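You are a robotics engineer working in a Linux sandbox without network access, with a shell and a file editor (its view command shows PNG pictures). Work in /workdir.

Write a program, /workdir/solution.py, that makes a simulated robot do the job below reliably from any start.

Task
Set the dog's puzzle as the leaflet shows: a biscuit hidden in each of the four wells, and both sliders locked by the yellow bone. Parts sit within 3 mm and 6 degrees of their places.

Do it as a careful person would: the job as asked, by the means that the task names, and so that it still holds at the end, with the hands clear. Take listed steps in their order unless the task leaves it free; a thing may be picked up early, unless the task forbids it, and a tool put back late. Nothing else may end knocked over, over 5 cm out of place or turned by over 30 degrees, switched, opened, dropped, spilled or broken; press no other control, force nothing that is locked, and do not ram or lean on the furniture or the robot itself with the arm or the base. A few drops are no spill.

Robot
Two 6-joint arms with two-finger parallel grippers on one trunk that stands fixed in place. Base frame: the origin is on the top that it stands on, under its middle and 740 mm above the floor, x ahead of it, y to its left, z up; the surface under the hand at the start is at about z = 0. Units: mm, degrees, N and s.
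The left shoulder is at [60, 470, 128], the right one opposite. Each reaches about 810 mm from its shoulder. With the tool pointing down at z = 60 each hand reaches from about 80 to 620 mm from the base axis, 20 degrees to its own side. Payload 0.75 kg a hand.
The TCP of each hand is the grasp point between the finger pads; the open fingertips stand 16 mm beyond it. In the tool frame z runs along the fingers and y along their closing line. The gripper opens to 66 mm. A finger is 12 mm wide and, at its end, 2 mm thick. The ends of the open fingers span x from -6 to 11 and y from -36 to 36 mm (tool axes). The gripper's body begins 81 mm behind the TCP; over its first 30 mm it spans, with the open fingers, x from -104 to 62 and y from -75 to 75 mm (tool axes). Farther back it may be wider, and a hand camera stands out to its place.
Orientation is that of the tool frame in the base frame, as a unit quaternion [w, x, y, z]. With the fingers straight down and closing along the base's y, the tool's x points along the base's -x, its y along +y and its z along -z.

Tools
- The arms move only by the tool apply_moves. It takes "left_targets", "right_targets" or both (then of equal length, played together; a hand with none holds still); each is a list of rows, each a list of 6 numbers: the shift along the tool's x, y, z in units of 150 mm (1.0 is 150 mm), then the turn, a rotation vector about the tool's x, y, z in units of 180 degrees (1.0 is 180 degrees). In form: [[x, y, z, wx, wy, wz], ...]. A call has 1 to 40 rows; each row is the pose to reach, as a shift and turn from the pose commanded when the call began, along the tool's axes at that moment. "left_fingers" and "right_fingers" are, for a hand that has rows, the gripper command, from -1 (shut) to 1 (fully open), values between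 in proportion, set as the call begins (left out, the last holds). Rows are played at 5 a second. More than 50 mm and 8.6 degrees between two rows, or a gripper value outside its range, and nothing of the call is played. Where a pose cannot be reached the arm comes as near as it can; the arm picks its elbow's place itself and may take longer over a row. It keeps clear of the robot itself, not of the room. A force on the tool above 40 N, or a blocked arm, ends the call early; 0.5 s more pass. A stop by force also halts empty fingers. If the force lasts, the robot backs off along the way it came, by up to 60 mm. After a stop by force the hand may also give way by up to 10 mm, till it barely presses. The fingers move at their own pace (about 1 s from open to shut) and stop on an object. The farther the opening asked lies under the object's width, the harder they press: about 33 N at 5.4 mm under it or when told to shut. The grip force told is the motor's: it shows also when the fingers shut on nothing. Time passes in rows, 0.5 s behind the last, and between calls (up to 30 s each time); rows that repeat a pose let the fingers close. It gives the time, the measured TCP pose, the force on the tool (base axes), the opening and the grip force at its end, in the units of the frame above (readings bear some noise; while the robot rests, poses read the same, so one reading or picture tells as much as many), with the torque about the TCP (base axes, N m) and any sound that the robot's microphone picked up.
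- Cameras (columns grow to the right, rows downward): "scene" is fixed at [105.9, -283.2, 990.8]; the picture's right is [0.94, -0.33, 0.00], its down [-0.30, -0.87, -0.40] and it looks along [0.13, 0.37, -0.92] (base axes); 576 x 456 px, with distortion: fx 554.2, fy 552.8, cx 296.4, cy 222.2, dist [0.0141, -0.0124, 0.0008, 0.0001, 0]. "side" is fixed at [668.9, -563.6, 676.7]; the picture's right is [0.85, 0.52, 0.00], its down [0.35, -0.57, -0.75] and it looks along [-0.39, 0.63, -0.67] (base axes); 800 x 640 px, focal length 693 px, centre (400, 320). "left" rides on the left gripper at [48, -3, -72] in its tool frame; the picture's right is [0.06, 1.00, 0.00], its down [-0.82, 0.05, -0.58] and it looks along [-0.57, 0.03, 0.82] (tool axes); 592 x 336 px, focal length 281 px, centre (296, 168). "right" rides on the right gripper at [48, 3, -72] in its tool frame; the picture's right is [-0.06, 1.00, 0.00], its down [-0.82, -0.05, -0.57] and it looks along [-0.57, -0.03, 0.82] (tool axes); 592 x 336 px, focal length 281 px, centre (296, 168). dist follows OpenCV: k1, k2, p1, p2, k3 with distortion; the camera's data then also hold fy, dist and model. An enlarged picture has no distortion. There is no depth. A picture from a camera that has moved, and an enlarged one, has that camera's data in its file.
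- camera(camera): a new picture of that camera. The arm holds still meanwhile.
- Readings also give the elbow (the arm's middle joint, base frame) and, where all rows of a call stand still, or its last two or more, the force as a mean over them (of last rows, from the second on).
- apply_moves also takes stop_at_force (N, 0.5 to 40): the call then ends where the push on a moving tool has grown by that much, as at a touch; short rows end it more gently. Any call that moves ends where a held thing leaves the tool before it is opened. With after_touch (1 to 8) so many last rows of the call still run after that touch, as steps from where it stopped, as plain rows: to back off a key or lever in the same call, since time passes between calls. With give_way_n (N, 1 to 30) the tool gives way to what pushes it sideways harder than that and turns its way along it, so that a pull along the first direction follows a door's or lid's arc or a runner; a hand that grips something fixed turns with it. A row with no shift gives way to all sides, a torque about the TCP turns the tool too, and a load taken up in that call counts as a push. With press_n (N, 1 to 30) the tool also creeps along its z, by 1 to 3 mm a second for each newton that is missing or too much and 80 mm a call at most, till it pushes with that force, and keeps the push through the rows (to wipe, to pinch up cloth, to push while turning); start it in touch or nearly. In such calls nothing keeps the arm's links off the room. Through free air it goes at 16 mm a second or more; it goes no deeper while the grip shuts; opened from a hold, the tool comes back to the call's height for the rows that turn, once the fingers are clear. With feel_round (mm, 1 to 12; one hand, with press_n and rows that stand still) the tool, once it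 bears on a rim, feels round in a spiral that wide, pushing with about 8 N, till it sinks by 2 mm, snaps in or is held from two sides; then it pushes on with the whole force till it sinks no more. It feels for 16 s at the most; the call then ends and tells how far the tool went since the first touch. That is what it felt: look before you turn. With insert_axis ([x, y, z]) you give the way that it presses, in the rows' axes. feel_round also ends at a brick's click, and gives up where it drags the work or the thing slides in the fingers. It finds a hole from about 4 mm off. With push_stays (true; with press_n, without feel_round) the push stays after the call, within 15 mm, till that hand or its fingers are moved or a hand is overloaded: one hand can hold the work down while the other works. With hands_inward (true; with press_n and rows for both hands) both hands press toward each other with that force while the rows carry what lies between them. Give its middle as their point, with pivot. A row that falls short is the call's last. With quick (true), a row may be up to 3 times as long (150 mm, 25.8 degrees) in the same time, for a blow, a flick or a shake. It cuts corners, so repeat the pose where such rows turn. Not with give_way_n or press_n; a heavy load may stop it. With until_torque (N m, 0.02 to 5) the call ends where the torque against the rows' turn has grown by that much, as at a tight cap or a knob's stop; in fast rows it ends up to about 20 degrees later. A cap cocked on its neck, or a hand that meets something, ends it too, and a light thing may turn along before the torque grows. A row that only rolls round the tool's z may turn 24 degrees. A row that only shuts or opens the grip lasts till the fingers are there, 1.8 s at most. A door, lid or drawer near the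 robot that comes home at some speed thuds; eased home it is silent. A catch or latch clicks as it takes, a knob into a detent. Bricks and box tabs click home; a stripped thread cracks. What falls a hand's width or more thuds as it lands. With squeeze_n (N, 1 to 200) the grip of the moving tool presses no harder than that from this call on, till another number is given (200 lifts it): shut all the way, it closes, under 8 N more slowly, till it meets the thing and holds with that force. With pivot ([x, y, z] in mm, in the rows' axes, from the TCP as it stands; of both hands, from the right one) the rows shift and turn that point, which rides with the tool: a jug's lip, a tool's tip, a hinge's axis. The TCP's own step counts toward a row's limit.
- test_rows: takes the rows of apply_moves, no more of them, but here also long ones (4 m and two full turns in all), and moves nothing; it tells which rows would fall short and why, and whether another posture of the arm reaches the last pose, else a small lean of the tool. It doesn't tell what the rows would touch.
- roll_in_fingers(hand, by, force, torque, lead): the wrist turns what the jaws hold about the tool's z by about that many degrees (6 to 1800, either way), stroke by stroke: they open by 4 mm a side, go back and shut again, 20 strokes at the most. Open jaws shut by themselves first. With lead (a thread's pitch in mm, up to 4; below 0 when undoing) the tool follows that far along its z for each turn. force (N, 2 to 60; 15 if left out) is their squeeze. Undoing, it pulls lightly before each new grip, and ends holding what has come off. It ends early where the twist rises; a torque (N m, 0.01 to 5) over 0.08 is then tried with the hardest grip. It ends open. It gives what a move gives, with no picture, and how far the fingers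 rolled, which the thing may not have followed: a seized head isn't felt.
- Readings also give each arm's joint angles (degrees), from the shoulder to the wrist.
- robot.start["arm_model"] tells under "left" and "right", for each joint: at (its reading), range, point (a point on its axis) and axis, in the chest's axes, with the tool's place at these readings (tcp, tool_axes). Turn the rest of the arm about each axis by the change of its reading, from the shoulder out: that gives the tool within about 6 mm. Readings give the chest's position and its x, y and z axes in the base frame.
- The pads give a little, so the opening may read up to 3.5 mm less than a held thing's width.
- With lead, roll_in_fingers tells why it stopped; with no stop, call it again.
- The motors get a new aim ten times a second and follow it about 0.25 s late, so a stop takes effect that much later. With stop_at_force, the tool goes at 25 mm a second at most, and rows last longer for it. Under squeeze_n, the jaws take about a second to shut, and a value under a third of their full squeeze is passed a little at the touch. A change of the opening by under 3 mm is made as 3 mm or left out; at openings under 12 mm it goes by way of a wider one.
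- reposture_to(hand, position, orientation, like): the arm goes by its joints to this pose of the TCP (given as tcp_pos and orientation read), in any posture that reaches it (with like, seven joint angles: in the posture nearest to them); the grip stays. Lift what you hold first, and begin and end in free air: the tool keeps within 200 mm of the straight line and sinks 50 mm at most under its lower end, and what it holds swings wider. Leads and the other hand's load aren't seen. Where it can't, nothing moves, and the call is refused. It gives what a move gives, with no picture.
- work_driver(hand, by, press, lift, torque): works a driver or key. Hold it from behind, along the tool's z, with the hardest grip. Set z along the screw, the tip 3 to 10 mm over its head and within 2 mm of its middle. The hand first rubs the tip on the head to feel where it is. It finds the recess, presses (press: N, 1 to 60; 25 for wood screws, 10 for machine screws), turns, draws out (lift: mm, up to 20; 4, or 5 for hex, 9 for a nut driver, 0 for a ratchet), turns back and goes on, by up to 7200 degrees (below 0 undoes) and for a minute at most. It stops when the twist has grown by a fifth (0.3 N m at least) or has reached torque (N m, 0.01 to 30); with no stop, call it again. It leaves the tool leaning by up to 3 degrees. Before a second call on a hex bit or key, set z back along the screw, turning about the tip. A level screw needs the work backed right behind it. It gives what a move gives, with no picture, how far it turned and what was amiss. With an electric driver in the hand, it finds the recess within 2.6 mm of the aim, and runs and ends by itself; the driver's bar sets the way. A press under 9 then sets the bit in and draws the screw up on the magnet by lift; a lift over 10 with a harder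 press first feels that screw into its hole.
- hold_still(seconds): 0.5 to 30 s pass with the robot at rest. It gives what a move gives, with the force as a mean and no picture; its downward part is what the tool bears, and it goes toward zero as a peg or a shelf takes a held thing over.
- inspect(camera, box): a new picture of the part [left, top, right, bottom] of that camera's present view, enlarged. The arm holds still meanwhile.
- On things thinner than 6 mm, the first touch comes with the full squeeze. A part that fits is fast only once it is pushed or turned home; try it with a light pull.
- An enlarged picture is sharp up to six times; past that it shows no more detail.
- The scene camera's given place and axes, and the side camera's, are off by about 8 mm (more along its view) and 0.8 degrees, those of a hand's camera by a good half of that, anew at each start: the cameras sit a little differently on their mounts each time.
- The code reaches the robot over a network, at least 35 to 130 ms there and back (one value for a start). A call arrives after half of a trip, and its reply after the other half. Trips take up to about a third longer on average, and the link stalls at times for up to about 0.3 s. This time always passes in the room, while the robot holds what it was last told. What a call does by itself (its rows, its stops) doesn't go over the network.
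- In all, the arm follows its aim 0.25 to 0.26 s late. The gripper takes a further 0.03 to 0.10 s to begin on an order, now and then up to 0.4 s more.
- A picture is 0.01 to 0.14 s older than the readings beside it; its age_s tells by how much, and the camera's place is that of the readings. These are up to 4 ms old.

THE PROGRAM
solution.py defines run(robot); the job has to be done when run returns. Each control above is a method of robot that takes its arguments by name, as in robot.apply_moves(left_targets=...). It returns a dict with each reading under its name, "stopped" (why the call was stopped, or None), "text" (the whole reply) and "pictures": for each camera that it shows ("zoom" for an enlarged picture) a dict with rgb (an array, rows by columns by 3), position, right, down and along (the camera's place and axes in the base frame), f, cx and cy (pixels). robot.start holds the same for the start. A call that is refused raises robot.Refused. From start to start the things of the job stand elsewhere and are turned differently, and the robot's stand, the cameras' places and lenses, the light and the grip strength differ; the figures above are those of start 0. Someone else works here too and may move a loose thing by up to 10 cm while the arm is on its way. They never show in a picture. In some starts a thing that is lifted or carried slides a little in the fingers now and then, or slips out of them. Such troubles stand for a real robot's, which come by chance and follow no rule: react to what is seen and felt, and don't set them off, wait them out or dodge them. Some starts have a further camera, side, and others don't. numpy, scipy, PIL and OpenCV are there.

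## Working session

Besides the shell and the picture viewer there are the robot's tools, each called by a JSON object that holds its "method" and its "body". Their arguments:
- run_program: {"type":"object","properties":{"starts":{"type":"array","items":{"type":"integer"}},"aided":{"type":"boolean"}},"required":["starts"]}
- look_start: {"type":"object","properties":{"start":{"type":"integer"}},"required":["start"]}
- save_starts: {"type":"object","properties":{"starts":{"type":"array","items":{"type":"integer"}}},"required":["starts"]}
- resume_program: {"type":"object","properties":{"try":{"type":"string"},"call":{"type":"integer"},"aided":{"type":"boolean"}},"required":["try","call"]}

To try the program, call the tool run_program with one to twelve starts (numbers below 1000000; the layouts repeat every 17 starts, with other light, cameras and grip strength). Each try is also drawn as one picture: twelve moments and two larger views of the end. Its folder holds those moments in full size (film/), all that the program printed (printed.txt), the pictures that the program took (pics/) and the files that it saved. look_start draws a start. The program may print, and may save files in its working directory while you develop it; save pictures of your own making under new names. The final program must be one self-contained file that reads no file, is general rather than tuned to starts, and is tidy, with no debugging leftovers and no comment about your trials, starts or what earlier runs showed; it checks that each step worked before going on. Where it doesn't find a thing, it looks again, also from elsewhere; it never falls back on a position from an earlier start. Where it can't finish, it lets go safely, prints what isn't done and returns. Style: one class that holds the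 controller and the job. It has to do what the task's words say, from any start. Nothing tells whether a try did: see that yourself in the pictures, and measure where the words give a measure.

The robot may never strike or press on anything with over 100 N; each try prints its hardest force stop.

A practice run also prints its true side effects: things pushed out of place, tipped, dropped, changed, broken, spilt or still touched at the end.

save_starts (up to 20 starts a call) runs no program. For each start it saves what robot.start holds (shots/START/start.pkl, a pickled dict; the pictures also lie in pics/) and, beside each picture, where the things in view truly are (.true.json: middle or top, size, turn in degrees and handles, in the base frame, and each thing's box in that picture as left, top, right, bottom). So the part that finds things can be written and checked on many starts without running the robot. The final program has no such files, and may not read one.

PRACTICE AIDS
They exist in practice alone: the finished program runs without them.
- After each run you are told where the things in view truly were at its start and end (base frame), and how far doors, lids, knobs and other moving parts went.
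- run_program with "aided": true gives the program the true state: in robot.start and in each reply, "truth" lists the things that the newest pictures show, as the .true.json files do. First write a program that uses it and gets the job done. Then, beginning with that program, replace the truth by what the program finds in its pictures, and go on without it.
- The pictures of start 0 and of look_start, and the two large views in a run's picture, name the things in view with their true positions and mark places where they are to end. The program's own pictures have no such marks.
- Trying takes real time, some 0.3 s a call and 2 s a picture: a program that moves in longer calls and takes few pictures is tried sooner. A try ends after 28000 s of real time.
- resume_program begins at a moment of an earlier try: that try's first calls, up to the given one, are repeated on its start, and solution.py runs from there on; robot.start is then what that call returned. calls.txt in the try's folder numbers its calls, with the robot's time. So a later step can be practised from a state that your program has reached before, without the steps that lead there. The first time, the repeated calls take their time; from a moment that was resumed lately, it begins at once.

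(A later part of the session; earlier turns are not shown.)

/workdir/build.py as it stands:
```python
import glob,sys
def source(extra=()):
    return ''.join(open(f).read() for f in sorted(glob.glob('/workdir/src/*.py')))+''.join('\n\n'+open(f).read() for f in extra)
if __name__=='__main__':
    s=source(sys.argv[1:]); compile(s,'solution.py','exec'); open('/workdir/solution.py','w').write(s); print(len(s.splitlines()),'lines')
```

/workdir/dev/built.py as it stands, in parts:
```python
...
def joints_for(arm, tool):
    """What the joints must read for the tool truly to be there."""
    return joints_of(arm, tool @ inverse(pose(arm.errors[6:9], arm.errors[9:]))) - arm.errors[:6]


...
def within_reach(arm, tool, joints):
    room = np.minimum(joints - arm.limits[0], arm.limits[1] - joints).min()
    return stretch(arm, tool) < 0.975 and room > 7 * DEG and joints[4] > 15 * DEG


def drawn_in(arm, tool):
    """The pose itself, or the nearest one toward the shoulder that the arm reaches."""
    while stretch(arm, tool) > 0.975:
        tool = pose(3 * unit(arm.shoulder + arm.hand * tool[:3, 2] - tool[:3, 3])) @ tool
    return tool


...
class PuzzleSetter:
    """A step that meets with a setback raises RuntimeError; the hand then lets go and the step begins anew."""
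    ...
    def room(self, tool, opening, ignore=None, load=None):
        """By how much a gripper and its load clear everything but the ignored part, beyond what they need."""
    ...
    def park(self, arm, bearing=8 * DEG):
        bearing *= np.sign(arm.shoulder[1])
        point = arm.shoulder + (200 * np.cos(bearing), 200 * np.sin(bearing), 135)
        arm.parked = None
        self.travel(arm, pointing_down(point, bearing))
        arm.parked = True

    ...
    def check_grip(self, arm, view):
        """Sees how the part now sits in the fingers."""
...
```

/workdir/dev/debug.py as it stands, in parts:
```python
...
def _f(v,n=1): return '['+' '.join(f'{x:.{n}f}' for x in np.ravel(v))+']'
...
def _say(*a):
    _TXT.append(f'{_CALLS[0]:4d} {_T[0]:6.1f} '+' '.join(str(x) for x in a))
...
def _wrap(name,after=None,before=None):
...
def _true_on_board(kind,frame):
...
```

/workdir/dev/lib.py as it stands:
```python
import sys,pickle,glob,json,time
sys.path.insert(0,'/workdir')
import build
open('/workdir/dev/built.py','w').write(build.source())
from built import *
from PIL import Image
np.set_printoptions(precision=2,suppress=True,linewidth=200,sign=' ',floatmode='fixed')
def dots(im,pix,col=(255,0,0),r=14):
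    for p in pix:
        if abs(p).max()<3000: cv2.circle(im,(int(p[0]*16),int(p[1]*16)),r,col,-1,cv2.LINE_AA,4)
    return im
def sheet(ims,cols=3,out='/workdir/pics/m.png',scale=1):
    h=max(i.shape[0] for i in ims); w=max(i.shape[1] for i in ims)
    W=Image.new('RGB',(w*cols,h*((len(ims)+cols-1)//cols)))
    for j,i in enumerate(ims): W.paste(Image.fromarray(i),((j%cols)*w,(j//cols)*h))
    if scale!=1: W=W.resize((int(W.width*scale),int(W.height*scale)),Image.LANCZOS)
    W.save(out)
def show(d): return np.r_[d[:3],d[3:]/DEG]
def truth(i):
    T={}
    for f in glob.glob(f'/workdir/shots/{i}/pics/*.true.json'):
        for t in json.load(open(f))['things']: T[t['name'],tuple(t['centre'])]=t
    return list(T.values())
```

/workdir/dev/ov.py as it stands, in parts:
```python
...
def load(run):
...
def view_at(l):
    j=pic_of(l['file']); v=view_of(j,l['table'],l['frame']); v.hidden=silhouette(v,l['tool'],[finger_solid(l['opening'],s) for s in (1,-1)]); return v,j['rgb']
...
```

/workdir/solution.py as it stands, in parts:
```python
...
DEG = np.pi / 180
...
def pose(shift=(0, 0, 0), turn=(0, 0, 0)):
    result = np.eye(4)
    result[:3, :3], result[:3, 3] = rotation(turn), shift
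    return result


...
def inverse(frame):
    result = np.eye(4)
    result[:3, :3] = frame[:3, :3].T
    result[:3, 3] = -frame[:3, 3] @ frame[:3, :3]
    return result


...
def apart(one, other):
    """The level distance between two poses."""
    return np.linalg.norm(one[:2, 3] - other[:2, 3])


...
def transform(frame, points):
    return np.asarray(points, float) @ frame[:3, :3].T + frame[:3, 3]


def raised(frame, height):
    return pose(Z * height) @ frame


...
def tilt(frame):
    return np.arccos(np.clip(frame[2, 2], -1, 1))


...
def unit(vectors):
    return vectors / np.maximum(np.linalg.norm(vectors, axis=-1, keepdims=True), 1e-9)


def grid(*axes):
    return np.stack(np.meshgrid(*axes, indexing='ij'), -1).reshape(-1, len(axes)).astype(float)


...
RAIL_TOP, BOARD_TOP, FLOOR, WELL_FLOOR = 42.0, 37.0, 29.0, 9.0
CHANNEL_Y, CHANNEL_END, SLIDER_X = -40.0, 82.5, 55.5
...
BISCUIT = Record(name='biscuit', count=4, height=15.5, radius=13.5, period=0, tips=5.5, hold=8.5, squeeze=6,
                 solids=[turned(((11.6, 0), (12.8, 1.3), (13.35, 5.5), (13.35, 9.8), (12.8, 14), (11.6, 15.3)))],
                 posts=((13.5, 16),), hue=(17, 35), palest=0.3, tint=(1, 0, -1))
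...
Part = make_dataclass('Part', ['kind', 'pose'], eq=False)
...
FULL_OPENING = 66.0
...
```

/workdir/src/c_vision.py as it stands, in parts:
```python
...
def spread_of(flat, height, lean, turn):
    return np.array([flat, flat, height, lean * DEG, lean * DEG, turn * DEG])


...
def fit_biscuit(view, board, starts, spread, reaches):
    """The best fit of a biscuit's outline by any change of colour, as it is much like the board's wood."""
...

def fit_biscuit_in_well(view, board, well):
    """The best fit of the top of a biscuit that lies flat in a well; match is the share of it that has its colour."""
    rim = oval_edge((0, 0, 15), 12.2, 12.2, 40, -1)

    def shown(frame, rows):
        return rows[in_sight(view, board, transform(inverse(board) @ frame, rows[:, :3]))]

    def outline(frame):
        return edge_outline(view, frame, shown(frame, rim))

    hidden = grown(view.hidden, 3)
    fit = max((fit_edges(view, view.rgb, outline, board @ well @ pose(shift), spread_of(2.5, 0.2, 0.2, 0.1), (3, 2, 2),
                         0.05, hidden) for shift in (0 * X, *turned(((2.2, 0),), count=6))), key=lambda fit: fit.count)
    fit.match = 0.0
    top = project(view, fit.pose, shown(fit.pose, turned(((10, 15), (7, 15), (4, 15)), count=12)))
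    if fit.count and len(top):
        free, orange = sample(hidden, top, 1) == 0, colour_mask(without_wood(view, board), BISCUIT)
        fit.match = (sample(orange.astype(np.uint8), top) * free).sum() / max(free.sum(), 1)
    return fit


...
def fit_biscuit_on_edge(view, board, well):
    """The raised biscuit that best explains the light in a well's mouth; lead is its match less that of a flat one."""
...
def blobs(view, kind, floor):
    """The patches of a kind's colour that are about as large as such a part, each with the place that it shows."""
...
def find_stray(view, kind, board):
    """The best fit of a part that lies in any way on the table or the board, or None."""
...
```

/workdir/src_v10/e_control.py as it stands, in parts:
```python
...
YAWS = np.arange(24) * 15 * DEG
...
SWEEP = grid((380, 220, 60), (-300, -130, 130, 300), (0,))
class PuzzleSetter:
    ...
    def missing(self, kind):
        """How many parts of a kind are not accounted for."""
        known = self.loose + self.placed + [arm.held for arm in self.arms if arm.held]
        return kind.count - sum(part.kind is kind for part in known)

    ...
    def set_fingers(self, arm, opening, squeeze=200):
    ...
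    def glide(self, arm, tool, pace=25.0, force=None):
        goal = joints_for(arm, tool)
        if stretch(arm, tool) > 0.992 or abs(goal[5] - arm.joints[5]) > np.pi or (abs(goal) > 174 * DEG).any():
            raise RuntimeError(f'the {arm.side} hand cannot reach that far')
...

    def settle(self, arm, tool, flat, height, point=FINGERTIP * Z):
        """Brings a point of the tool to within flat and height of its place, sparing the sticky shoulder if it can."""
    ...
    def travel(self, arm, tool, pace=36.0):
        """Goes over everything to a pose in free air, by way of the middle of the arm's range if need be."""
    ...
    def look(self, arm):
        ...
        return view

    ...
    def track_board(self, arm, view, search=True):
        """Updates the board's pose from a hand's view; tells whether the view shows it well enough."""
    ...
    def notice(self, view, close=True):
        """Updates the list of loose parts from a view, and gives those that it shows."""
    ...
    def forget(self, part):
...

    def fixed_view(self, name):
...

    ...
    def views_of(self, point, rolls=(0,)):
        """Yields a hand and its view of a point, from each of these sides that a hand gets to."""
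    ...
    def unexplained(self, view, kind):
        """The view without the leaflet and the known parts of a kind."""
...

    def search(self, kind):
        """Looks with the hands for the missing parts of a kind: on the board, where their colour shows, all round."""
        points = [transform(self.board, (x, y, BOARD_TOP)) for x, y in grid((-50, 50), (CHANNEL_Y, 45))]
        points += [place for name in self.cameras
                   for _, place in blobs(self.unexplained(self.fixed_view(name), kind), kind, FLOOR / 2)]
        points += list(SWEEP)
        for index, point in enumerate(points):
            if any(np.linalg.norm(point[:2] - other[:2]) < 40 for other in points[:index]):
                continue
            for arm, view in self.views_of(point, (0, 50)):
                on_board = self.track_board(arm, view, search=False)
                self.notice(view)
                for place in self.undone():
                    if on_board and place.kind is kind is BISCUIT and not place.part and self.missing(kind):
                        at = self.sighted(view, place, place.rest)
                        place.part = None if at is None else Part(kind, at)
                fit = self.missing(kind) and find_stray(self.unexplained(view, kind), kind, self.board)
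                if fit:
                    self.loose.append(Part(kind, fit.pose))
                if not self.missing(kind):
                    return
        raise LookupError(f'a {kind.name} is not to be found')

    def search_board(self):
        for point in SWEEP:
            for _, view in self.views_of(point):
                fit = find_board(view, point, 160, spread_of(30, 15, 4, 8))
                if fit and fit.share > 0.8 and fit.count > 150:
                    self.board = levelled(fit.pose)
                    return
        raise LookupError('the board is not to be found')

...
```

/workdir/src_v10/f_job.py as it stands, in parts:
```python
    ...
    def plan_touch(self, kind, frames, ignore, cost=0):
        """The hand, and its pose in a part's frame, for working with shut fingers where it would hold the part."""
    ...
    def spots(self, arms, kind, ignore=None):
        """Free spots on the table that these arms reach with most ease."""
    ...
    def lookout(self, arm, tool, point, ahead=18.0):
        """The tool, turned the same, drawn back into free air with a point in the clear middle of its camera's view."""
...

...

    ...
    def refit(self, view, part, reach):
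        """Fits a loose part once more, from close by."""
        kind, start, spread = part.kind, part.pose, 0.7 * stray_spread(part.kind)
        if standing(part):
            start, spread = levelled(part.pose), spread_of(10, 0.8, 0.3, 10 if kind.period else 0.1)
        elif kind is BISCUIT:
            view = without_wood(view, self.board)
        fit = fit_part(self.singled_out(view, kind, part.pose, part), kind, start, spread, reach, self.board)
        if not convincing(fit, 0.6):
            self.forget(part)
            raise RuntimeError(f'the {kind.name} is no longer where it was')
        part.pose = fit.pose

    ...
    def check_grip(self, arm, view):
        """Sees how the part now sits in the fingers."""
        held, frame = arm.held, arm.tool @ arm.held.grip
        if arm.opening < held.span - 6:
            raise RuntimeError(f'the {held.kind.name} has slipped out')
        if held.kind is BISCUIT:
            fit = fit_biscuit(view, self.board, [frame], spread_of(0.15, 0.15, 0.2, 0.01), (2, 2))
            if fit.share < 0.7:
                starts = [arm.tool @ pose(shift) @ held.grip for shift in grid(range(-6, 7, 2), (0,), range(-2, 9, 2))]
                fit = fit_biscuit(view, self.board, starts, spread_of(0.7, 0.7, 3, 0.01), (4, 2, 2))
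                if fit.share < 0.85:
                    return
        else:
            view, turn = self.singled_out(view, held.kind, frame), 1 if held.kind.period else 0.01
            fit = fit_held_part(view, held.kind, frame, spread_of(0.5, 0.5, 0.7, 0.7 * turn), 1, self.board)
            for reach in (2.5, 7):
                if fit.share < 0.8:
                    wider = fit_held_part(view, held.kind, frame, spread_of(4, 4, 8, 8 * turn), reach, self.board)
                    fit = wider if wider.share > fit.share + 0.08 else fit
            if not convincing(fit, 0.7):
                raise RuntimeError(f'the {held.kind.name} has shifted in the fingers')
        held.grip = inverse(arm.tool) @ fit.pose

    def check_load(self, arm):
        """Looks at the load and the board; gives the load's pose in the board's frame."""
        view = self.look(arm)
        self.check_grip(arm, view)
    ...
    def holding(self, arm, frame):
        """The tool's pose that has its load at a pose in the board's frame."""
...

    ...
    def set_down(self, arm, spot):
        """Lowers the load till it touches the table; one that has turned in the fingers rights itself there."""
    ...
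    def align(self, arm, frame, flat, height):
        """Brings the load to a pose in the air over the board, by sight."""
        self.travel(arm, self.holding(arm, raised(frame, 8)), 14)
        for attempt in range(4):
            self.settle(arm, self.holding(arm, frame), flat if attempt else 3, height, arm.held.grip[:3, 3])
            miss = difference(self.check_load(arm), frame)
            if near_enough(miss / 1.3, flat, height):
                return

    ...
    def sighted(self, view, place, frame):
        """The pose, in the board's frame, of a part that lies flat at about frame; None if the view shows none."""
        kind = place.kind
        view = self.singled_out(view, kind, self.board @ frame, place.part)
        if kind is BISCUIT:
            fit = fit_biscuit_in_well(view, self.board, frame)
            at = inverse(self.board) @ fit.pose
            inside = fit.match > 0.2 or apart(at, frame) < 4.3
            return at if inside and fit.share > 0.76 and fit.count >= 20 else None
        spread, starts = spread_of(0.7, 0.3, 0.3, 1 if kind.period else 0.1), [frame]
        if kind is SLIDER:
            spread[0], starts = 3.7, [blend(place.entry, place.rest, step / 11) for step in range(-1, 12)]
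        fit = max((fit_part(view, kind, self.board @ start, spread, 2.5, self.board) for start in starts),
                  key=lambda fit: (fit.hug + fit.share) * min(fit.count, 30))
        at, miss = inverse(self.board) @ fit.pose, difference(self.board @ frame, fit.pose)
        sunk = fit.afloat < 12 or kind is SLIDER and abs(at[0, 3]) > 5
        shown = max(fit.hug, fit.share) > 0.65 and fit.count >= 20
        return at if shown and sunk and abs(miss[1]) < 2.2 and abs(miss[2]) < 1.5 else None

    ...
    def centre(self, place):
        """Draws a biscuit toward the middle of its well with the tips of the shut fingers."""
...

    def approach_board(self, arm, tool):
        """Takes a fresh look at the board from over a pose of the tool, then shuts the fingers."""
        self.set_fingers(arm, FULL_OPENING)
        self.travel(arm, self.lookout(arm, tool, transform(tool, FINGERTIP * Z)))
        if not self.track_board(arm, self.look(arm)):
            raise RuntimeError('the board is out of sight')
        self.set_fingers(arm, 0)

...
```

```bash
cd /workdir; python3 - <<'E'
p='src/e_control.py'; s=open(p).read()
old=s[s.index('    def search(self, kind):'):s.index('    def search_board(self):')]
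new='''    def search_well(self, place):
        """Looks for a biscuit that has dropped into a well, where it may lie flat or stand on edge."""
        for arm, view in self.views_of(transform(self.board, place.entry[:3, 3]), (0, 60)):
            if self.track_board(arm, view):
                at, fit = self.sighted(view, place, place.rest), fit_biscuit_on_edge(view, self.board, place.rest)
                if at is not None:
                    place.part = Part(BISCUIT, at)
                elif fit.match > 0.87 and fit.lead > 0.08:
                    self.loose.append(Part(BISCUIT, fit.pose))
                elif fit.match > 0.7:
                    continue
                return

    def search(self, kind):
        """Looks with the hands for the missing parts of a kind: on the board, where their colour shows, all round."""
        for place in self.places:
            if place.kind is kind is BISCUIT and not place.part and self.missing(kind):
                self.search_well(place)
        points = [transform(self.board, (x, y, BOARD_TOP)) for x, y in grid((-50, 50), (CHANNEL_Y, 45))]
        points += [place for name in self.cameras
                   for _, place in blobs(self.unexplained(self.fixed_view(name), kind), kind, FLOOR / 2)]
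        points += list(SWEEP)
        for index, point in enumerate(points):
            if not self.missing(kind) or any(np.linalg.norm(point[:2] - other[:2]) < 40 for other in points[:index]):
                continue
            for arm, view in self.views_of(point, (0, 50)):
                self.track_board(arm, view, search=False)
                self.notice(view)
                fit = self.missing(kind) and find_stray(self.unexplained(view, kind), kind, self.board)
                if fit:
                    self.loose.append(Part(kind, fit.pose))
                if not self.missing(kind):
                    return
        if self.missing(kind):
            raise LookupError(f'a {kind.name} is not to be found')

'''
s=s.replace(old,new); open(p,'w').write(s)

p='src/f_job.py'; s=open(p).read()
old=s[s.index("        if held.kind is BISCUIT:\n            fit = fit_biscuit(view"):s.index("        else:\n            view, turn = self.singled_out")]
new='''        if held.kind is BISCUIT:
            fit = fit_held_biscuit(view, self.board, arm.tool, held.grip)
            if fit is None:
                return
'''
s=s.replace(old,new)
s=s.replace('''        held.grip = inverse(arm.tool) @ fit.pose

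''','''        held.grip = inverse(arm.tool) @ fit.pose
        if held.kind is BISCUIT and tilt(inverse(held.meant) @ held.grip) > 12 * DEG:
            raise RuntimeError('the biscuit has tipped in the fingers')

''')
s=s.replace('''        self.travel(arm, self.holding(arm, raised(frame, 8)), 14)
        for attempt''','''        over = self.holding(arm, raised(frame, RAIL_TOP + 16 - frame[2, 3]))
        self.travel(arm, over, 14)
        self.settle(arm, over, 4, 7)
        for attempt''')
s=s.replace('''        if kind is BISCUIT:
            fit = fit_biscuit_in_well(view, self.board, frame)
            at = inverse(self.board) @ fit.pose
            inside = fit.match > 0.2 or apart(at, frame) < 4.3
            return at if inside and fit.share > 0.76 and fit.count >= 20 else None
''','''        if kind is BISCUIT:
            fit = fit_biscuit_in_well(view, self.board, frame)
            at = inverse(self.board) @ fit.pose
            inside = fit.match > 0.2 or apart(at, frame) < 4.3
            flat = fit.share - 1.5 * max(fit_biscuit_on_edge(view, self.board, place.rest).lead, 0) > 0.76
            return at if inside and flat and fit.count >= 20 else None
''')
s=s.replace('''    def approach_board(self, arm, tool):''','''    def lay_flat(self, part):
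        """Takes a biscuit that stands on edge by its faces, and lets it tip over on the table."""
        self.forget(part)
        at = inverse(self.board) @ part.pose @ pose(Z * BISCUIT.height / 2)
        axis = at[:3, 2]
        frame = pose(at[:3, 3] + 9.5 * unit(Z - axis * axis[2]) - BISCUIT.tips * Z, Z * np.arctan2(-axis[0], axis[1]))
        arm, grip = self.plan_touch(BISCUIT, [frame], None, 60 * np.sin(YAWS[:, None]) ** 2)
        self.set_fingers(arm, FULL_OPENING)
        self.travel(arm, self.lookout(arm, self.board @ frame @ grip, transform(self.board, frame[:3, 3])))
        self.track_board(arm, self.look(arm), search=False)
        tool = self.board @ frame @ grip
        self.set_fingers(arm, BISCUIT.height + 9)
        self.travel(arm, raised(tool, 26), 14)
        self.settle(arm, raised(tool, 22), 2, 4)
        self.glide(arm, raised(tool, 8), 6)
        self.settle(arm, raised(tool, 8), 1, 2)
        self.glide(arm, raised(tool, -3), 3, -2 * Z)
        self.set_fingers(arm, 0, BISCUIT.squeeze)
        if abs(arm.opening - BISCUIT.height) > 5:
            raise RuntimeError('the fingers missed the biscuit')
        middle = transform(inverse(arm.tool) @ self.board, at[:3, 3]) * (1, 0, 1)
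        arm.held = Record(kind=BISCUIT, grip=pose(middle, X * 90 * DEG) @ pose(-Z * BISCUIT.height / 2),
                          meant=pose(middle, X * 142 * DEG) @ pose(-Z * BISCUIT.radius), span=arm.opening)
        self.set_down(arm, self.spots([arm], BISCUIT)[0])
        self.set_fingers(arm, 48)

    def approach_board(self, arm, tool):''')
s=s.replace('''        kind = place.kind
        if kind is BISCUIT and place.part:
            self.centre(place)
''','''        kind = place.kind
        on_edge = [part for part in self.loose if part.kind is BISCUIT and 40 * DEG < tilt(part.pose) < 140 * DEG]
        if on_edge:
            self.lay_flat(on_edge[0])
        elif kind is BISCUIT and place.part:
            self.centre(place)
''')
open(p,'w').write(s)

p='src/c_vision.py'; s=open(p).read()
s=s.replace('''def fit_biscuit_in_well(''','''def fit_held_biscuit(view, board, tool, grip):
    """Fits a biscuit as it was gripped, else slid along the pads, else also tipped between them; None if none fits."""
    fit = fit_biscuit(view, board, [tool @ grip], spread_of(0.15, 0.15, 0.2, 0.01), (2, 2))
    if fit.share >= 0.7:
        return fit
    for ways in (grid(range(-6, 7, 2), range(-2, 9, 2), (0,)), grid((-3, 0, 3), (-1.5, 1.5), range(-45, 46, 15))):
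        starts = [tool @ pose((x, 0, z + 13), Y * tip * DEG) @ pose(-13 * Z) @ grip for x, z, tip in ways]
        fit = fit_biscuit(view, board, starts, spread_of(0.7, 0.7, 3, 0.01), (4, 2, 2))
        if fit.share >= 0.85:
            return fit
    return None


def fit_biscuit_in_well(''',1)
open(p,'w').write(s)
E
python3 build.py; awk 'length>120' solution.py; grep -n "spread_of" src/c_vision.py | head -3; ls runs/037_start2007/pics | sed -n 1,400p | grep -v json | tr '\n' ' ' | cut -c1-900
```

```text
1878 lines
148:def spread_of(flat, height, lean, turn):
156:                      spread_of(8, 8, 0.6, 0.6), (24, 16, 12, 9, 7, 5, 3, 2, 2), 0.14, view.hidden, pose())
333:    fit = fit_biscuit(view, board, [tool @ grip], spread_of(0.15, 0.15, 0.2, 0.01), (2, 2))
000_left.png 000_right.png 000_scene.png 000_side.png 004_left.png 009_left.png 014_left.png 019_right.png 023_right.png 028_right.png 031_side.png 032_scene.png 035_left.png 037_left.png 040_left.png 044_right.png 047_right.png 049_right.png 052_side.png 053_scene.png 057_right.png 059_right.png 064_side.png 065_scene.png 069_right.png 071_right.png 074_right.png 080_right.png 084_right.png 088_right.png 091_right.png 097_right.png 101_right.png 103_right.png 106_right.png 112_right.png 116_right.png 119_right.png 122_right.png 126_right.png 132_right.png 136_right.png 138_right.png 146_right.png 150_right.png 154_right.png 158_right.png 163_right.png 167_right.png 176_right.png 183_right.png 186_right.png 191_left.png 194_left.png 198_side.png 199_scene.png 200_scene.png 201_side.png 204_right.png 207_side.png 208_scene.png 209_scene.png 210_side.png 213_right.png 216_side.png 217_scen
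```

```bash
cd /workdir/dev; cat > t_tilt3.py <<'E'
from ov import *
out=[]
for d in sorted(sum((glob.glob(f'/workdir/runs/{a}_start*') for a in sys.argv[1:]),[])):
    run=d.split('/')[-1]; L,m=load(run); first=None
    for c,l in L.items():
        if l['held'] and l['held'][0]=='biscuit':
            v,im=view_at(l); g=l['held'][1]; first=g if first is None else first
            f=fit_held_biscuit(v,l['board'],l['tool'],g)
            t=-1 if f is None else tilt(inverse(l['tool']@first)@f.pose)/DEG; out.append(t)
            if t>6 or t<0: print(run,c,t,f and f.share)
        else: first=None
print(len(out),np.percentile(out,[50,95,99,100]))
E
export OMP_NUM_THREADS=1; python3 t_tilt3.py 032 033 035 > /tmp/a.txt 2>&1 & sleep 1; python3 t_tilt3.py 034 036 > /tmp/b.txt 2>&1; wait; cat /tmp/a.txt /tmp/b.txt; sed -n '148,186p' ../runs/037_start2007/calls.txt | awk '{printf "%s ", $0; if (NR%4==0) print ""}'
```

```text
Traceback (most recent call last):
  File "/workdir/dev/t_tilt3.py", line 4, in <module>
    run=d.split('/')[-1]; L,m=load(run); first=None
                              ~~~~^^^^^
  File "/workdir/dev/ov.py", line 4, in load
    d=f'/workdir/runs/{run}'; L=pickle.load(open(d+'/looks.pkl','rb'))
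                                            ~~~~^^^^^^^^^^^^^^^^^^^^^
FileNotFoundError: [Errno 2] No such file or directory: '/workdir/runs/032_start0/looks.pkl'
034_start101 167 -1 None
036_start121 186 6.207795865785368 1.0
036_start121 188 6.223345578158385 0.9354838709677419
036_start121 192 6.243686867288803 0.967741935483871
036_start121 195 6.228244241901641 0.989247311827957
036_start121 198 6.234960845182724 0.956989247311828
036_start121 201 6.224844839427665 0.971830985915493
036_start121 204 6.214818655698354 0.8923076923076924
402 [ 0.14  4.17  6.22  6.24]
148 219.0 s apply_moves 149 220.1 s apply_moves 150 221.3 s apply_moves 151 222.4 s apply_moves 
152 222.5 s camera 153 223.7 s apply_moves 154 225.1 s apply_moves 155 226.2 s apply_moves 
156 227.4 s apply_moves 157 229.0 s apply_moves 158 229.0 s camera 159 231.3 s apply_moves 
160 232.1 s apply_moves 161 232.1 s camera 162 236.4 s apply_moves 163 240.8 s apply_moves 
164 241.5 s apply_moves 165 241.6 s camera 166 246.4 s apply_moves 167 247.2 s apply_moves 
168 247.2 s camera 169 248.0 s apply_moves 170 253.7 s apply_moves 171 253.7 s camera 
172 256.6 s camera 173 259.2 s camera 174 259.2 s camera 175 263.7 s apply_moves 
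176 264.4 s apply_moves 177 264.5 s camera 178 267.7 s apply_moves 179 271.9 s apply_moves 
180 271.9 s camera 181 274.6 s camera 182 277.2 s camera 183 277.3 s camera 
184 281.7 s apply_moves 185 282.5 s apply_moves 186 282.6 s camera 
```

```bash
cd /workdir; cat > dev/exp_rec.py <<'E'
_rng=np.random.default_rng(int(time.time()*1000)%100000)
class _Stop(BaseException): pass
_N=[0]; _SEEN=set(); MODES=['well','well','well','tip']
_mode=[None]
_bring=PuzzleSetter.bring
def _bring2(self,places):
    n=sum(bool(p.part) for p in self.places[:4])
    _mode[0]=None if n in _SEEN else MODES[_rng.integers(len(MODES))]
    _N[0]=n
    return _bring(self,places)
PuzzleSetter.bring=_bring2
_carry=PuzzleSetter.carry
def _carry2(self,arm,entry):
    if _mode[0]=='tip':
        _SEEN.add(_N[0]); t=_rng.uniform(15,45)*_rng.choice([-1,1]); _say('NOTE FAKE TIP %.0f'%t)
        turn=pose(13*Z,Y*t*DEG)@pose(-13*Z); arm.held.grip=turn@arm.held.grip; arm.held.meant=turn@arm.held.meant
        try: return _carry(self,arm,entry)
        except RuntimeError:
            arm.held.meant=inverse(turn)@arm.held.meant; raise
    return _carry(self,arm,entry)
PuzzleSetter.carry=_carry2
_lb=PuzzleSetter.lower_biscuit
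def _lower(self,arm,goal):
    if _mode[0] not in ('well','any'): return _lb(self,arm,goal)
    _SEEN.add(_N[0])
    a=_rng.uniform(0,2*np.pi); off=_rng.uniform(4,11) if _mode[0]=='well' else _rng.uniform(15,130); tip=_rng.choice([0,0,20,-20,30,-30])
    over=pose((off*np.cos(a),off*np.sin(a),_rng.uniform(18,45)))@goal
    tool=drawn_in(arm,self.holding(arm,over)); tipped=tool@pose(Z*13,Y*tip*DEG)@pose(-13*Z)
    if within_reach(arm,tipped,joints_for(arm,tipped)) and self.room(tipped,40)>0: tool=tipped
    self.travel(arm,tool,14); self.settle(arm,tool,2,4); _say('NOTE DROP',_f(over[:3,3]),tip)
    self.set_fingers(arm,arm.held.span+14); self.set_fingers(arm,0)
    self.check_grip(arm,self.look(arm))
PuzzleSetter.lower_biscuit=_lower
_ts=PuzzleSetter.take_step
def _take(self,place):
    if place.kind is not BISCUIT: raise _Stop
    return _ts(self,place)
PuzzleSetter.take_step=_take
_wrap('lay_flat',lambda s,r,part:_say('NOTE laid'),lambda s,part:_say('NOTE lay_flat',_f(transform(inverse(s.board)@part.pose,Z*7.7)),'tilt %.0f'%(tilt(part.pose)/DEG),'true',_true_on_board(BISCUIT,pose(transform(inverse(s.board)@part.pose,Z*7.7)-8*Z))))
_wrap('search_well',lambda s,r,place:_say('NOTE well',place.name[18:],bool(place.part),'true',_true_on_board(BISCUIT,place.rest)))
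_psrun=PuzzleSetter.run
def _run3(self):
    try: _psrun(self)
    except _Stop:
        for a in self.arms: self.park(a)
PuzzleSetter.run=_run3
E
python3 build.py dev/debug.py dev/exp_rec.py
```

```text
2038 lines
```

{"method": "run_program", "body": {"starts": [130,131,132,133,134,135,136,137], "aided": true}}

```text
start 130: the program ran to its end; ended at 290 s after 180 calls; force stops 0; side effects: none; picture: runs/039_start130/film.png
truly, at the start (base frame, mm): dog puzzle board middle [285.0, 14.0, 21.0], turned -120.0 degrees; dog biscuit middle [85.0, 170.0, 8.0], turned 136.0 degrees; dog biscuit middle [193.0, 369.0, 8.0], turned -57.0 degrees; dog biscuit middle [194.0, 233.0, 8.0], turned -75.0 degrees; dog biscuit middle [116.0, 240.0, 8.0], turned -156.0 degrees; blue slider middle [340.0, 221.0, 18.0], turned -79.0 degrees; blue slider middle [387.0, -339.0, 18.0], turned 51.0 degrees; yellow bone block middle [253.0, -234.0, 17.0], turned 140.0 degrees; red round cover middle [392.0, -176.0, 26.0], turned 95.0 degrees; green square cover middle [361.0, 305.0, 20.0], turned 160.0 degrees; leaflet middle [562.0, 11.0, 133.0], turned -87.0 degrees
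truly, at the end (base frame, mm): dog puzzle board middle [285.0, 14.0, 21.0], turned -120.0 degrees; dog biscuit middle [349.0, 37.0, 17.0], turned -5.0 degrees; dog biscuit middle [298.0, -54.0, 17.0], turned 175.0 degrees; dog biscuit middle [277.0, 84.0, 17.0], turned -18.0 degrees; dog biscuit middle [223.0, -14.0, 17.0], turned 42.0 degrees; blue slider middle [340.0, 221.0, 18.0], turned -79.0 degrees; blue slider middle [387.0, -339.0, 18.0], turned 51.0 degrees; yellow bone block middle [253.0, -234.0, 17.0], turned 140.0 degrees; red round cover middle [392.0, -176.0, 26.0], turned 95.0 degrees; green square cover middle [361.0, 305.0, 20.0], turned 160.0 degrees
Setback: the biscuit has slipped out
Setback: the biscuit has slipped out
 180  290.3 END cpu 32

start 131: the program ran to its end; ended at 401 s after 259 calls; force stops 0; side effects: none; picture: runs/039_start131/film.png
truly, at the start (base frame, mm): dog puzzle board middle [295.0, 9.0, 21.0], turned -174.0 degrees; dog biscuit middle [180.0, 155.0, 8.0], turned -140.0 degrees; dog biscuit middle [254.0, 338.0, 8.0], turned -41.0 degrees; dog biscuit middle [251.0, 205.0, 8.0], turned -80.0 degrees; dog biscuit middle [289.0, 280.0, 8.0], turned 64.0 degrees; blue slider middle [505.0, 149.0, 18.0], turned -60.0 degrees; blue slider middle [253.0, -388.0, 18.0], turned -45.0 degrees; yellow bone block middle [286.0, -164.0, 17.0], turned 7.0 degrees; red round cover middle [485.0, -65.0, 26.0], turned 178.0 degrees; green square cover middle [416.0, 348.0, 20.0], turned -142.0 degrees; leaflet middle [673.0, -35.0, 133.0], turned -88.0 degrees
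truly, at the end (base frame, mm): dog puzzle board middle [295.0, 9.0, 21.0], turned -174.0 degrees; dog biscuit middle [248.0, -42.0, 17.0], turned -165.0 degrees; dog biscuit middle [234.0, 43.0, 17.0], turned 142.0 degrees; dog biscuit middle [351.0, -32.0, 17.0], turned 28.0 degrees; dog biscuit middle [347.0, 54.0, 17.0], turned 72.0 degrees; blue slider middle [505.0, 149.0, 18.0], turned -60.0 degrees; blue slider middle [253.0, -388.0, 18.0], turned -45.0 degrees; yellow bone block middle [286.0, -164.0, 17.0], turned 7.0 degrees; red round cover middle [485.0, -65.0, 26.0], turned 178.0 degrees; green square cover middle [416.0, 348.0, 20.0], turned -142.0 degrees
Setback: the biscuit has slipped out
Setback: the biscuit has slipped out
Setback: the biscuit has tipped in the fingers
Setback: the biscuit has slipped out
 259  400.8 END cpu 42

start 132: the program ran to its end; ended at 483 s after 334 calls; force stops 0; side effects: none; picture: runs/039_start132/film.png
truly, at the start (base frame, mm): dog puzzle board middle [331.0, -130.0, 21.0], turned -94.0 degrees; dog biscuit middle [212.0, 79.0, 8.0], turned -113.0 degrees; dog biscuit middle [144.0, 50.0, 8.0], turned 153.0 degrees; dog biscuit middle [166.0, -25.0, 8.0], turned 37.0 degrees; dog biscuit middle [250.0, 286.0, 8.0], turned -1.0 degrees; blue slider middle [498.0, 14.0, 18.0], turned 82.0 degrees; blue slider middle [367.0, -310.0, 18.0], turned -156.0 degrees; yellow bone block middle [250.0, -350.0, 17.0], turned 14.0 degrees; red round cover middle [501.0, -265.0, 26.0], turned -178.0 degrees; green square cover middle [365.0, 98.0, 20.0], turned 153.0 degrees; leaflet middle [658.0, -145.0, 133.0], turned -88.0 degrees
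truly, at the end (base frame, mm): dog puzzle board middle [331.0, -130.0, 21.0], turned -94.0 degrees; dog biscuit middle [380.0, -81.0, 17.0], turned 91.0 degrees; dog biscuit middle [295.0, -71.0, 17.0], turned 166.0 degrees; dog biscuit middle [286.0, -182.0, 17.0], turned 90.0 degrees; dog biscuit middle [373.0, -185.0, 17.0], turned 6.0 degrees; blue slider middle [498.0, 14.0, 18.0], turned 82.0 degrees; blue slider middle [367.0, -310.0, 18.0], turned -156.0 degrees; yellow bone block middle [250.0, -350.0, 17.0], turned 14.0 degrees; red round cover middle [501.0, -265.0, 26.0], turned -178.0 degrees; green square cover middle [365.0, 98.0, 20.0], turned 153.0 degrees
Setback: the right hand cannot put the biscuit there as it holds it
Setback: the biscuit has slipped out
Setback: the biscuit is no longer where it was
 334  482.5 END cpu 38

start 133: the program ran to its end; ended at 532 s after 359 calls; force stops 0; side effects: none; picture: runs/039_start133/film.png
truly, at the start (base frame, mm): dog puzzle board middle [198.0, -43.0, 21.0], turned -68.0 degrees; dog biscuit middle [391.0, -233.0, 8.0], turned 11.0 degrees; dog biscuit middle [299.0, -287.0, 8.0], turned -135.0 degrees; dog biscuit middle [233.0, -246.0, 8.0], turned -146.0 degrees; dog biscuit middle [181.0, -260.0, 8.0], turned 92.0 degrees; blue slider middle [16.0, -127.0, 18.0], turned -115.0 degrees; blue slider middle [145.0, 278.0, 18.0], turned 90.0 degrees; yellow bone block middle [276.0, 218.0, 17.0], turned 164.0 degrees; red round cover middle [21.0, 234.0, 26.0], turned -73.0 degrees; green square cover middle [111.0, -249.0, 20.0], turned -113.0 degrees
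truly, at the end (base frame, mm): dog puzzle board middle [198.0, -43.0, 21.0], turned -68.0 degrees; dog biscuit middle [261.0, -75.0, 17.0], turned -107.0 degrees; dog biscuit middle [140.0, -7.0, 17.0], turned 171.0 degrees; dog biscuit middle [183.0, -110.0, 17.0], turned 68.0 degrees; dog biscuit middle [222.0, 22.0, 17.0], turned 38.0 degrees; blue slider middle [16.0, -127.0, 18.0], turned -115.0 degrees; blue slider middle [145.0, 278.0, 18.0], turned 90.0 degrees; yellow bone block middle [276.0, 218.0, 17.0], turned 164.0 degrees; red round cover middle [21.0, 234.0, 26.0], turned -73.0 degrees; green square cover middle [111.0, -249.0, 20.0], turned -113.0 degrees
Setback: the biscuit has slipped out
Setback: the biscuit has slipped out
Setback: the biscuit has tipped in the fingers
 359  531.6 END cpu 46

start 134: the program ran to its end; ended at 579 s after 400 calls; force stops 0; side effects: none; picture: runs/039_start134/film.png
truly, at the start (base frame, mm): dog puzzle board middle [246.0, 54.0, 21.0], turned -36.0 degrees; dog biscuit middle [222.0, -210.0, 8.0], turned -140.0 degrees; dog biscuit middle [162.0, -281.0, 8.0], turned 70.0 degrees; dog biscuit middle [190.0, -144.0, 8.0], turned 51.0 degrees; dog biscuit middle [58.0, -171.0, 8.0], turned 90.0 degrees; blue slider middle [-30.0, -194.0, 18.0], turned 163.0 degrees; blue slider middle [46.0, 226.0, 18.0], turned 39.0 degrees; yellow bone block middle [261.0, 304.0, 17.0], turned -119.0 degrees; red round cover middle [151.0, 267.0, 26.0], turned 142.0 degrees; green square cover middle [358.0, -135.0, 20.0], turned -100.0 degrees
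truly, at the end (base frame, mm): dog puzzle board middle [246.0, 54.0, 21.0], turned -36.0 degrees; dog biscuit middle [230.0, 122.0, 17.0], turned 145.0 degrees; dog biscuit middle [178.0, 53.0, 17.0], turned 62.0 degrees; dog biscuit middle [316.0, 60.0, 17.0], turned -50.0 degrees; dog biscuit middle [267.0, -11.0, 17.0], turned 84.0 degrees; blue slider middle [-30.0, -194.0, 18.0], turned 163.0 degrees; blue slider middle [46.0, 226.0, 18.0], turned 39.0 degrees; yellow bone block middle [261.0, 304.0, 17.0], turned -119.0 degrees; red round cover middle [151.0, 267.0, 26.0], turned 142.0 degrees; green square cover middle [358.0, -135.0, 20.0], turned -100.0 degrees
Setback: the biscuit has slipped out
Setback: the right hand cannot put the biscuit there as it holds it
Setback: the biscuit has slipped out
Setback: the biscuit has tipped in the fingers
 400  579.0 END cpu 47

start 135: the program ran to its end; ended at 523 s after 316 calls; force stops 0; side effects: none; picture: runs/039_start135/film.png
truly, at the start (base frame, mm): dog puzzle board middle [388.0, 234.0, 21.0], turned -40.0 degrees; dog biscuit middle [320.0, 28.0, 8.0], turned 47.0 degrees; dog biscuit middle [383.0, -62.0, 8.0], turned 52.0 degrees; dog biscuit middle [165.0, -92.0, 8.0], turned 159.0 degrees; dog biscuit middle [7.0, -116.0, 8.0], turned 15.0 degrees; blue slider middle [79.0, -105.0, 18.0], turned -135.0 degrees; blue slider middle [128.0, 210.0, 18.0], turned -107.0 degrees; yellow bone block middle [11.0, 284.0, 17.0], turned 123.0 degrees; red round cover middle [232.0, 28.0, 26.0], turned 85.0 degrees; green square cover middle [1.0, -221.0, 20.0], turned 117.0 degrees
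truly, at the end (base frame, mm): dog puzzle board middle [388.0, 234.0, 21.0], turned -40.0 degrees; dog biscuit middle [405.0, 167.0, 17.0], turned -169.0 degrees; dog biscuit middle [319.0, 238.0, 17.0], turned -108.0 degrees; dog biscuit middle [378.0, 302.0, 17.0], turned 111.0 degrees; dog biscuit middle [457.0, 237.0, 17.0], turned 95.0 degrees; blue slider middle [79.0, -105.0, 18.0], turned -135.0 degrees; blue slider middle [128.0, 210.0, 18.0], turned -107.0 degrees; yellow bone block middle [11.0, 284.0, 17.0], turned 123.0 degrees; red round cover middle [232.0, 28.0, 26.0], turned 85.0 degrees; green square cover middle [1.0, -221.0, 20.0], turned 117.0 degrees
Setback: the biscuit has slipped out
Setback: the biscuit has slipped out
Setback: the biscuit has slipped out
Setback: the biscuit has slipped out
 316  522.8 END cpu 50

start 136: the program ran to its end; ended at 501 s after 334 calls; force stops 0; side effects: none; picture: runs/039_start136/film.png
truly, at the start (base frame, mm): dog puzzle board middle [356.0, 23.0, 21.0], turned -84.0 degrees; dog biscuit middle [188.0, 38.0, 8.0], turned -76.0 degrees; dog biscuit middle [165.0, 224.0, 8.0], turned 82.0 degrees; dog biscuit middle [162.0, 106.0, 8.0], turned 42.0 degrees; dog biscuit middle [262.0, 236.0, 8.0], turned 154.0 degrees; blue slider middle [369.0, 212.0, 18.0], turned 172.0 degrees; blue slider middle [378.0, -181.0, 18.0], turned -9.0 degrees; yellow bone block middle [193.0, -121.0, 17.0], turned 39.0 degrees; red round cover middle [471.0, -257.0, 26.0], turned 173.0 degrees; green square cover middle [506.0, 126.0, 20.0], turned -180.0 degrees; leaflet middle [645.0, 67.0, 133.0], turned -90.0 degrees
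truly, at the end (base frame, mm): dog puzzle board middle [356.0, 23.0, 21.0], turned -84.0 degrees; dog biscuit middle [322.0, -36.0, 17.0], turned 155.0 degrees; dog biscuit middle [310.0, 74.0, 17.0], turned 72.0 degrees; dog biscuit middle [398.0, 78.0, 17.0], turned -12.0 degrees; dog biscuit middle [406.0, -25.0, 17.0], turned 122.0 degrees; blue slider middle [369.0, 212.0, 18.0], turned 172.0 degrees; blue slider middle [378.0, -181.0, 18.0], turned -9.0 degrees; yellow bone block middle [193.0, -121.0, 17.0], turned 39.0 degrees; red round cover middle [471.0, -257.0, 26.0], turned 173.0 degrees; green square cover middle [506.0, 126.0, 20.0], turned -180.0 degrees
Setback: the biscuit has slipped out
Setback: the biscuit has slipped out
Setback: the biscuit has slipped out
Setback: the biscuit has slipped out
 334  501.3 END cpu 50

start 137: the program ran to its end; ended at 1076 s after 662 calls; force stops 0; side effects: none; picture: runs/039_start137/film.png
truly, at the start (base frame, mm): dog puzzle board middle [352.0, 49.0, 21.0], turned 12.0 degrees; dog biscuit middle [307.0, -190.0, 8.0], turned 6.0 degrees; dog biscuit middle [252.0, -252.0, 8.0], turned -2.0 degrees; dog biscuit middle [-1.0, -146.0, 8.0], turned 12.0 degrees; dog biscuit middle [4.0, -205.0, 8.0], turned 139.0 degrees; blue slider middle [108.0, -156.0, 18.0], turned 151.0 degrees; blue slider middle [82.0, 304.0, 18.0], turned 2.0 degrees; yellow bone block middle [198.0, 274.0, 17.0], turned 87.0 degrees; red round cover middle [151.0, 90.0, 26.0], turned 155.0 degrees; green square cover middle [378.0, -195.0, 20.0], turned -8.0 degrees
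truly, at the end (base frame, mm): dog puzzle board middle [352.0, 49.0, 21.0], turned 12.0 degrees; dog biscuit middle [293.0, 84.0, 17.0], turned -108.0 degrees; dog biscuit middle [306.0, -1.0, 17.0], turned -113.0 degrees; dog biscuit middle [415.0, 21.0, 17.0], turned 58.0 degrees; dog biscuit middle [-89.0, -219.0, 8.0], turned 139.0 degrees; blue slider middle [108.0, -156.0, 18.0], turned 151.0 degrees; blue slider middle [82.0, 304.0, 18.0], turned 2.0 degrees; yellow bone block middle [198.0, 274.0, 17.0], turned 87.0 degrees; red round cover middle [151.0, 90.0, 26.0], turned 155.0 degrees; green square cover middle [378.0, -195.0, 20.0], turned -8.0 degrees
Setback: the biscuit is no longer where it was
Setback: the biscuit has slipped out
Setback: the biscuit has slipped out
Setback: the biscuit is not where it was
Setback: the fingers missed the biscuit
Setback: the biscuit is no longer where it was
Setback: the biscuit is no longer where it was
Setback: the biscuit is no longer where it was
Setback: the biscuit is no longer where it was
Setback: the fingers missed the biscuit
Setback: the biscuit has slipped out
Setback: the biscuit is not where it was
Setback: the biscuit is no longer where it was
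Setback: the biscuit is no longer where it was
Setback: the biscuit is no longer where it was
Setback: the biscuit is not where it was
Setback: the biscuit is not where it was
Setback: the fingers missed the biscuit
Setback: the biscuit is no longer where it was
Setback: the biscuit is no longer where it was
Setback: the biscuit is not where it was
Not done: biscuit under the square cover, first slider, second slider, bone, round cover, square cover.
 662 1076.3 END cpu 190
```

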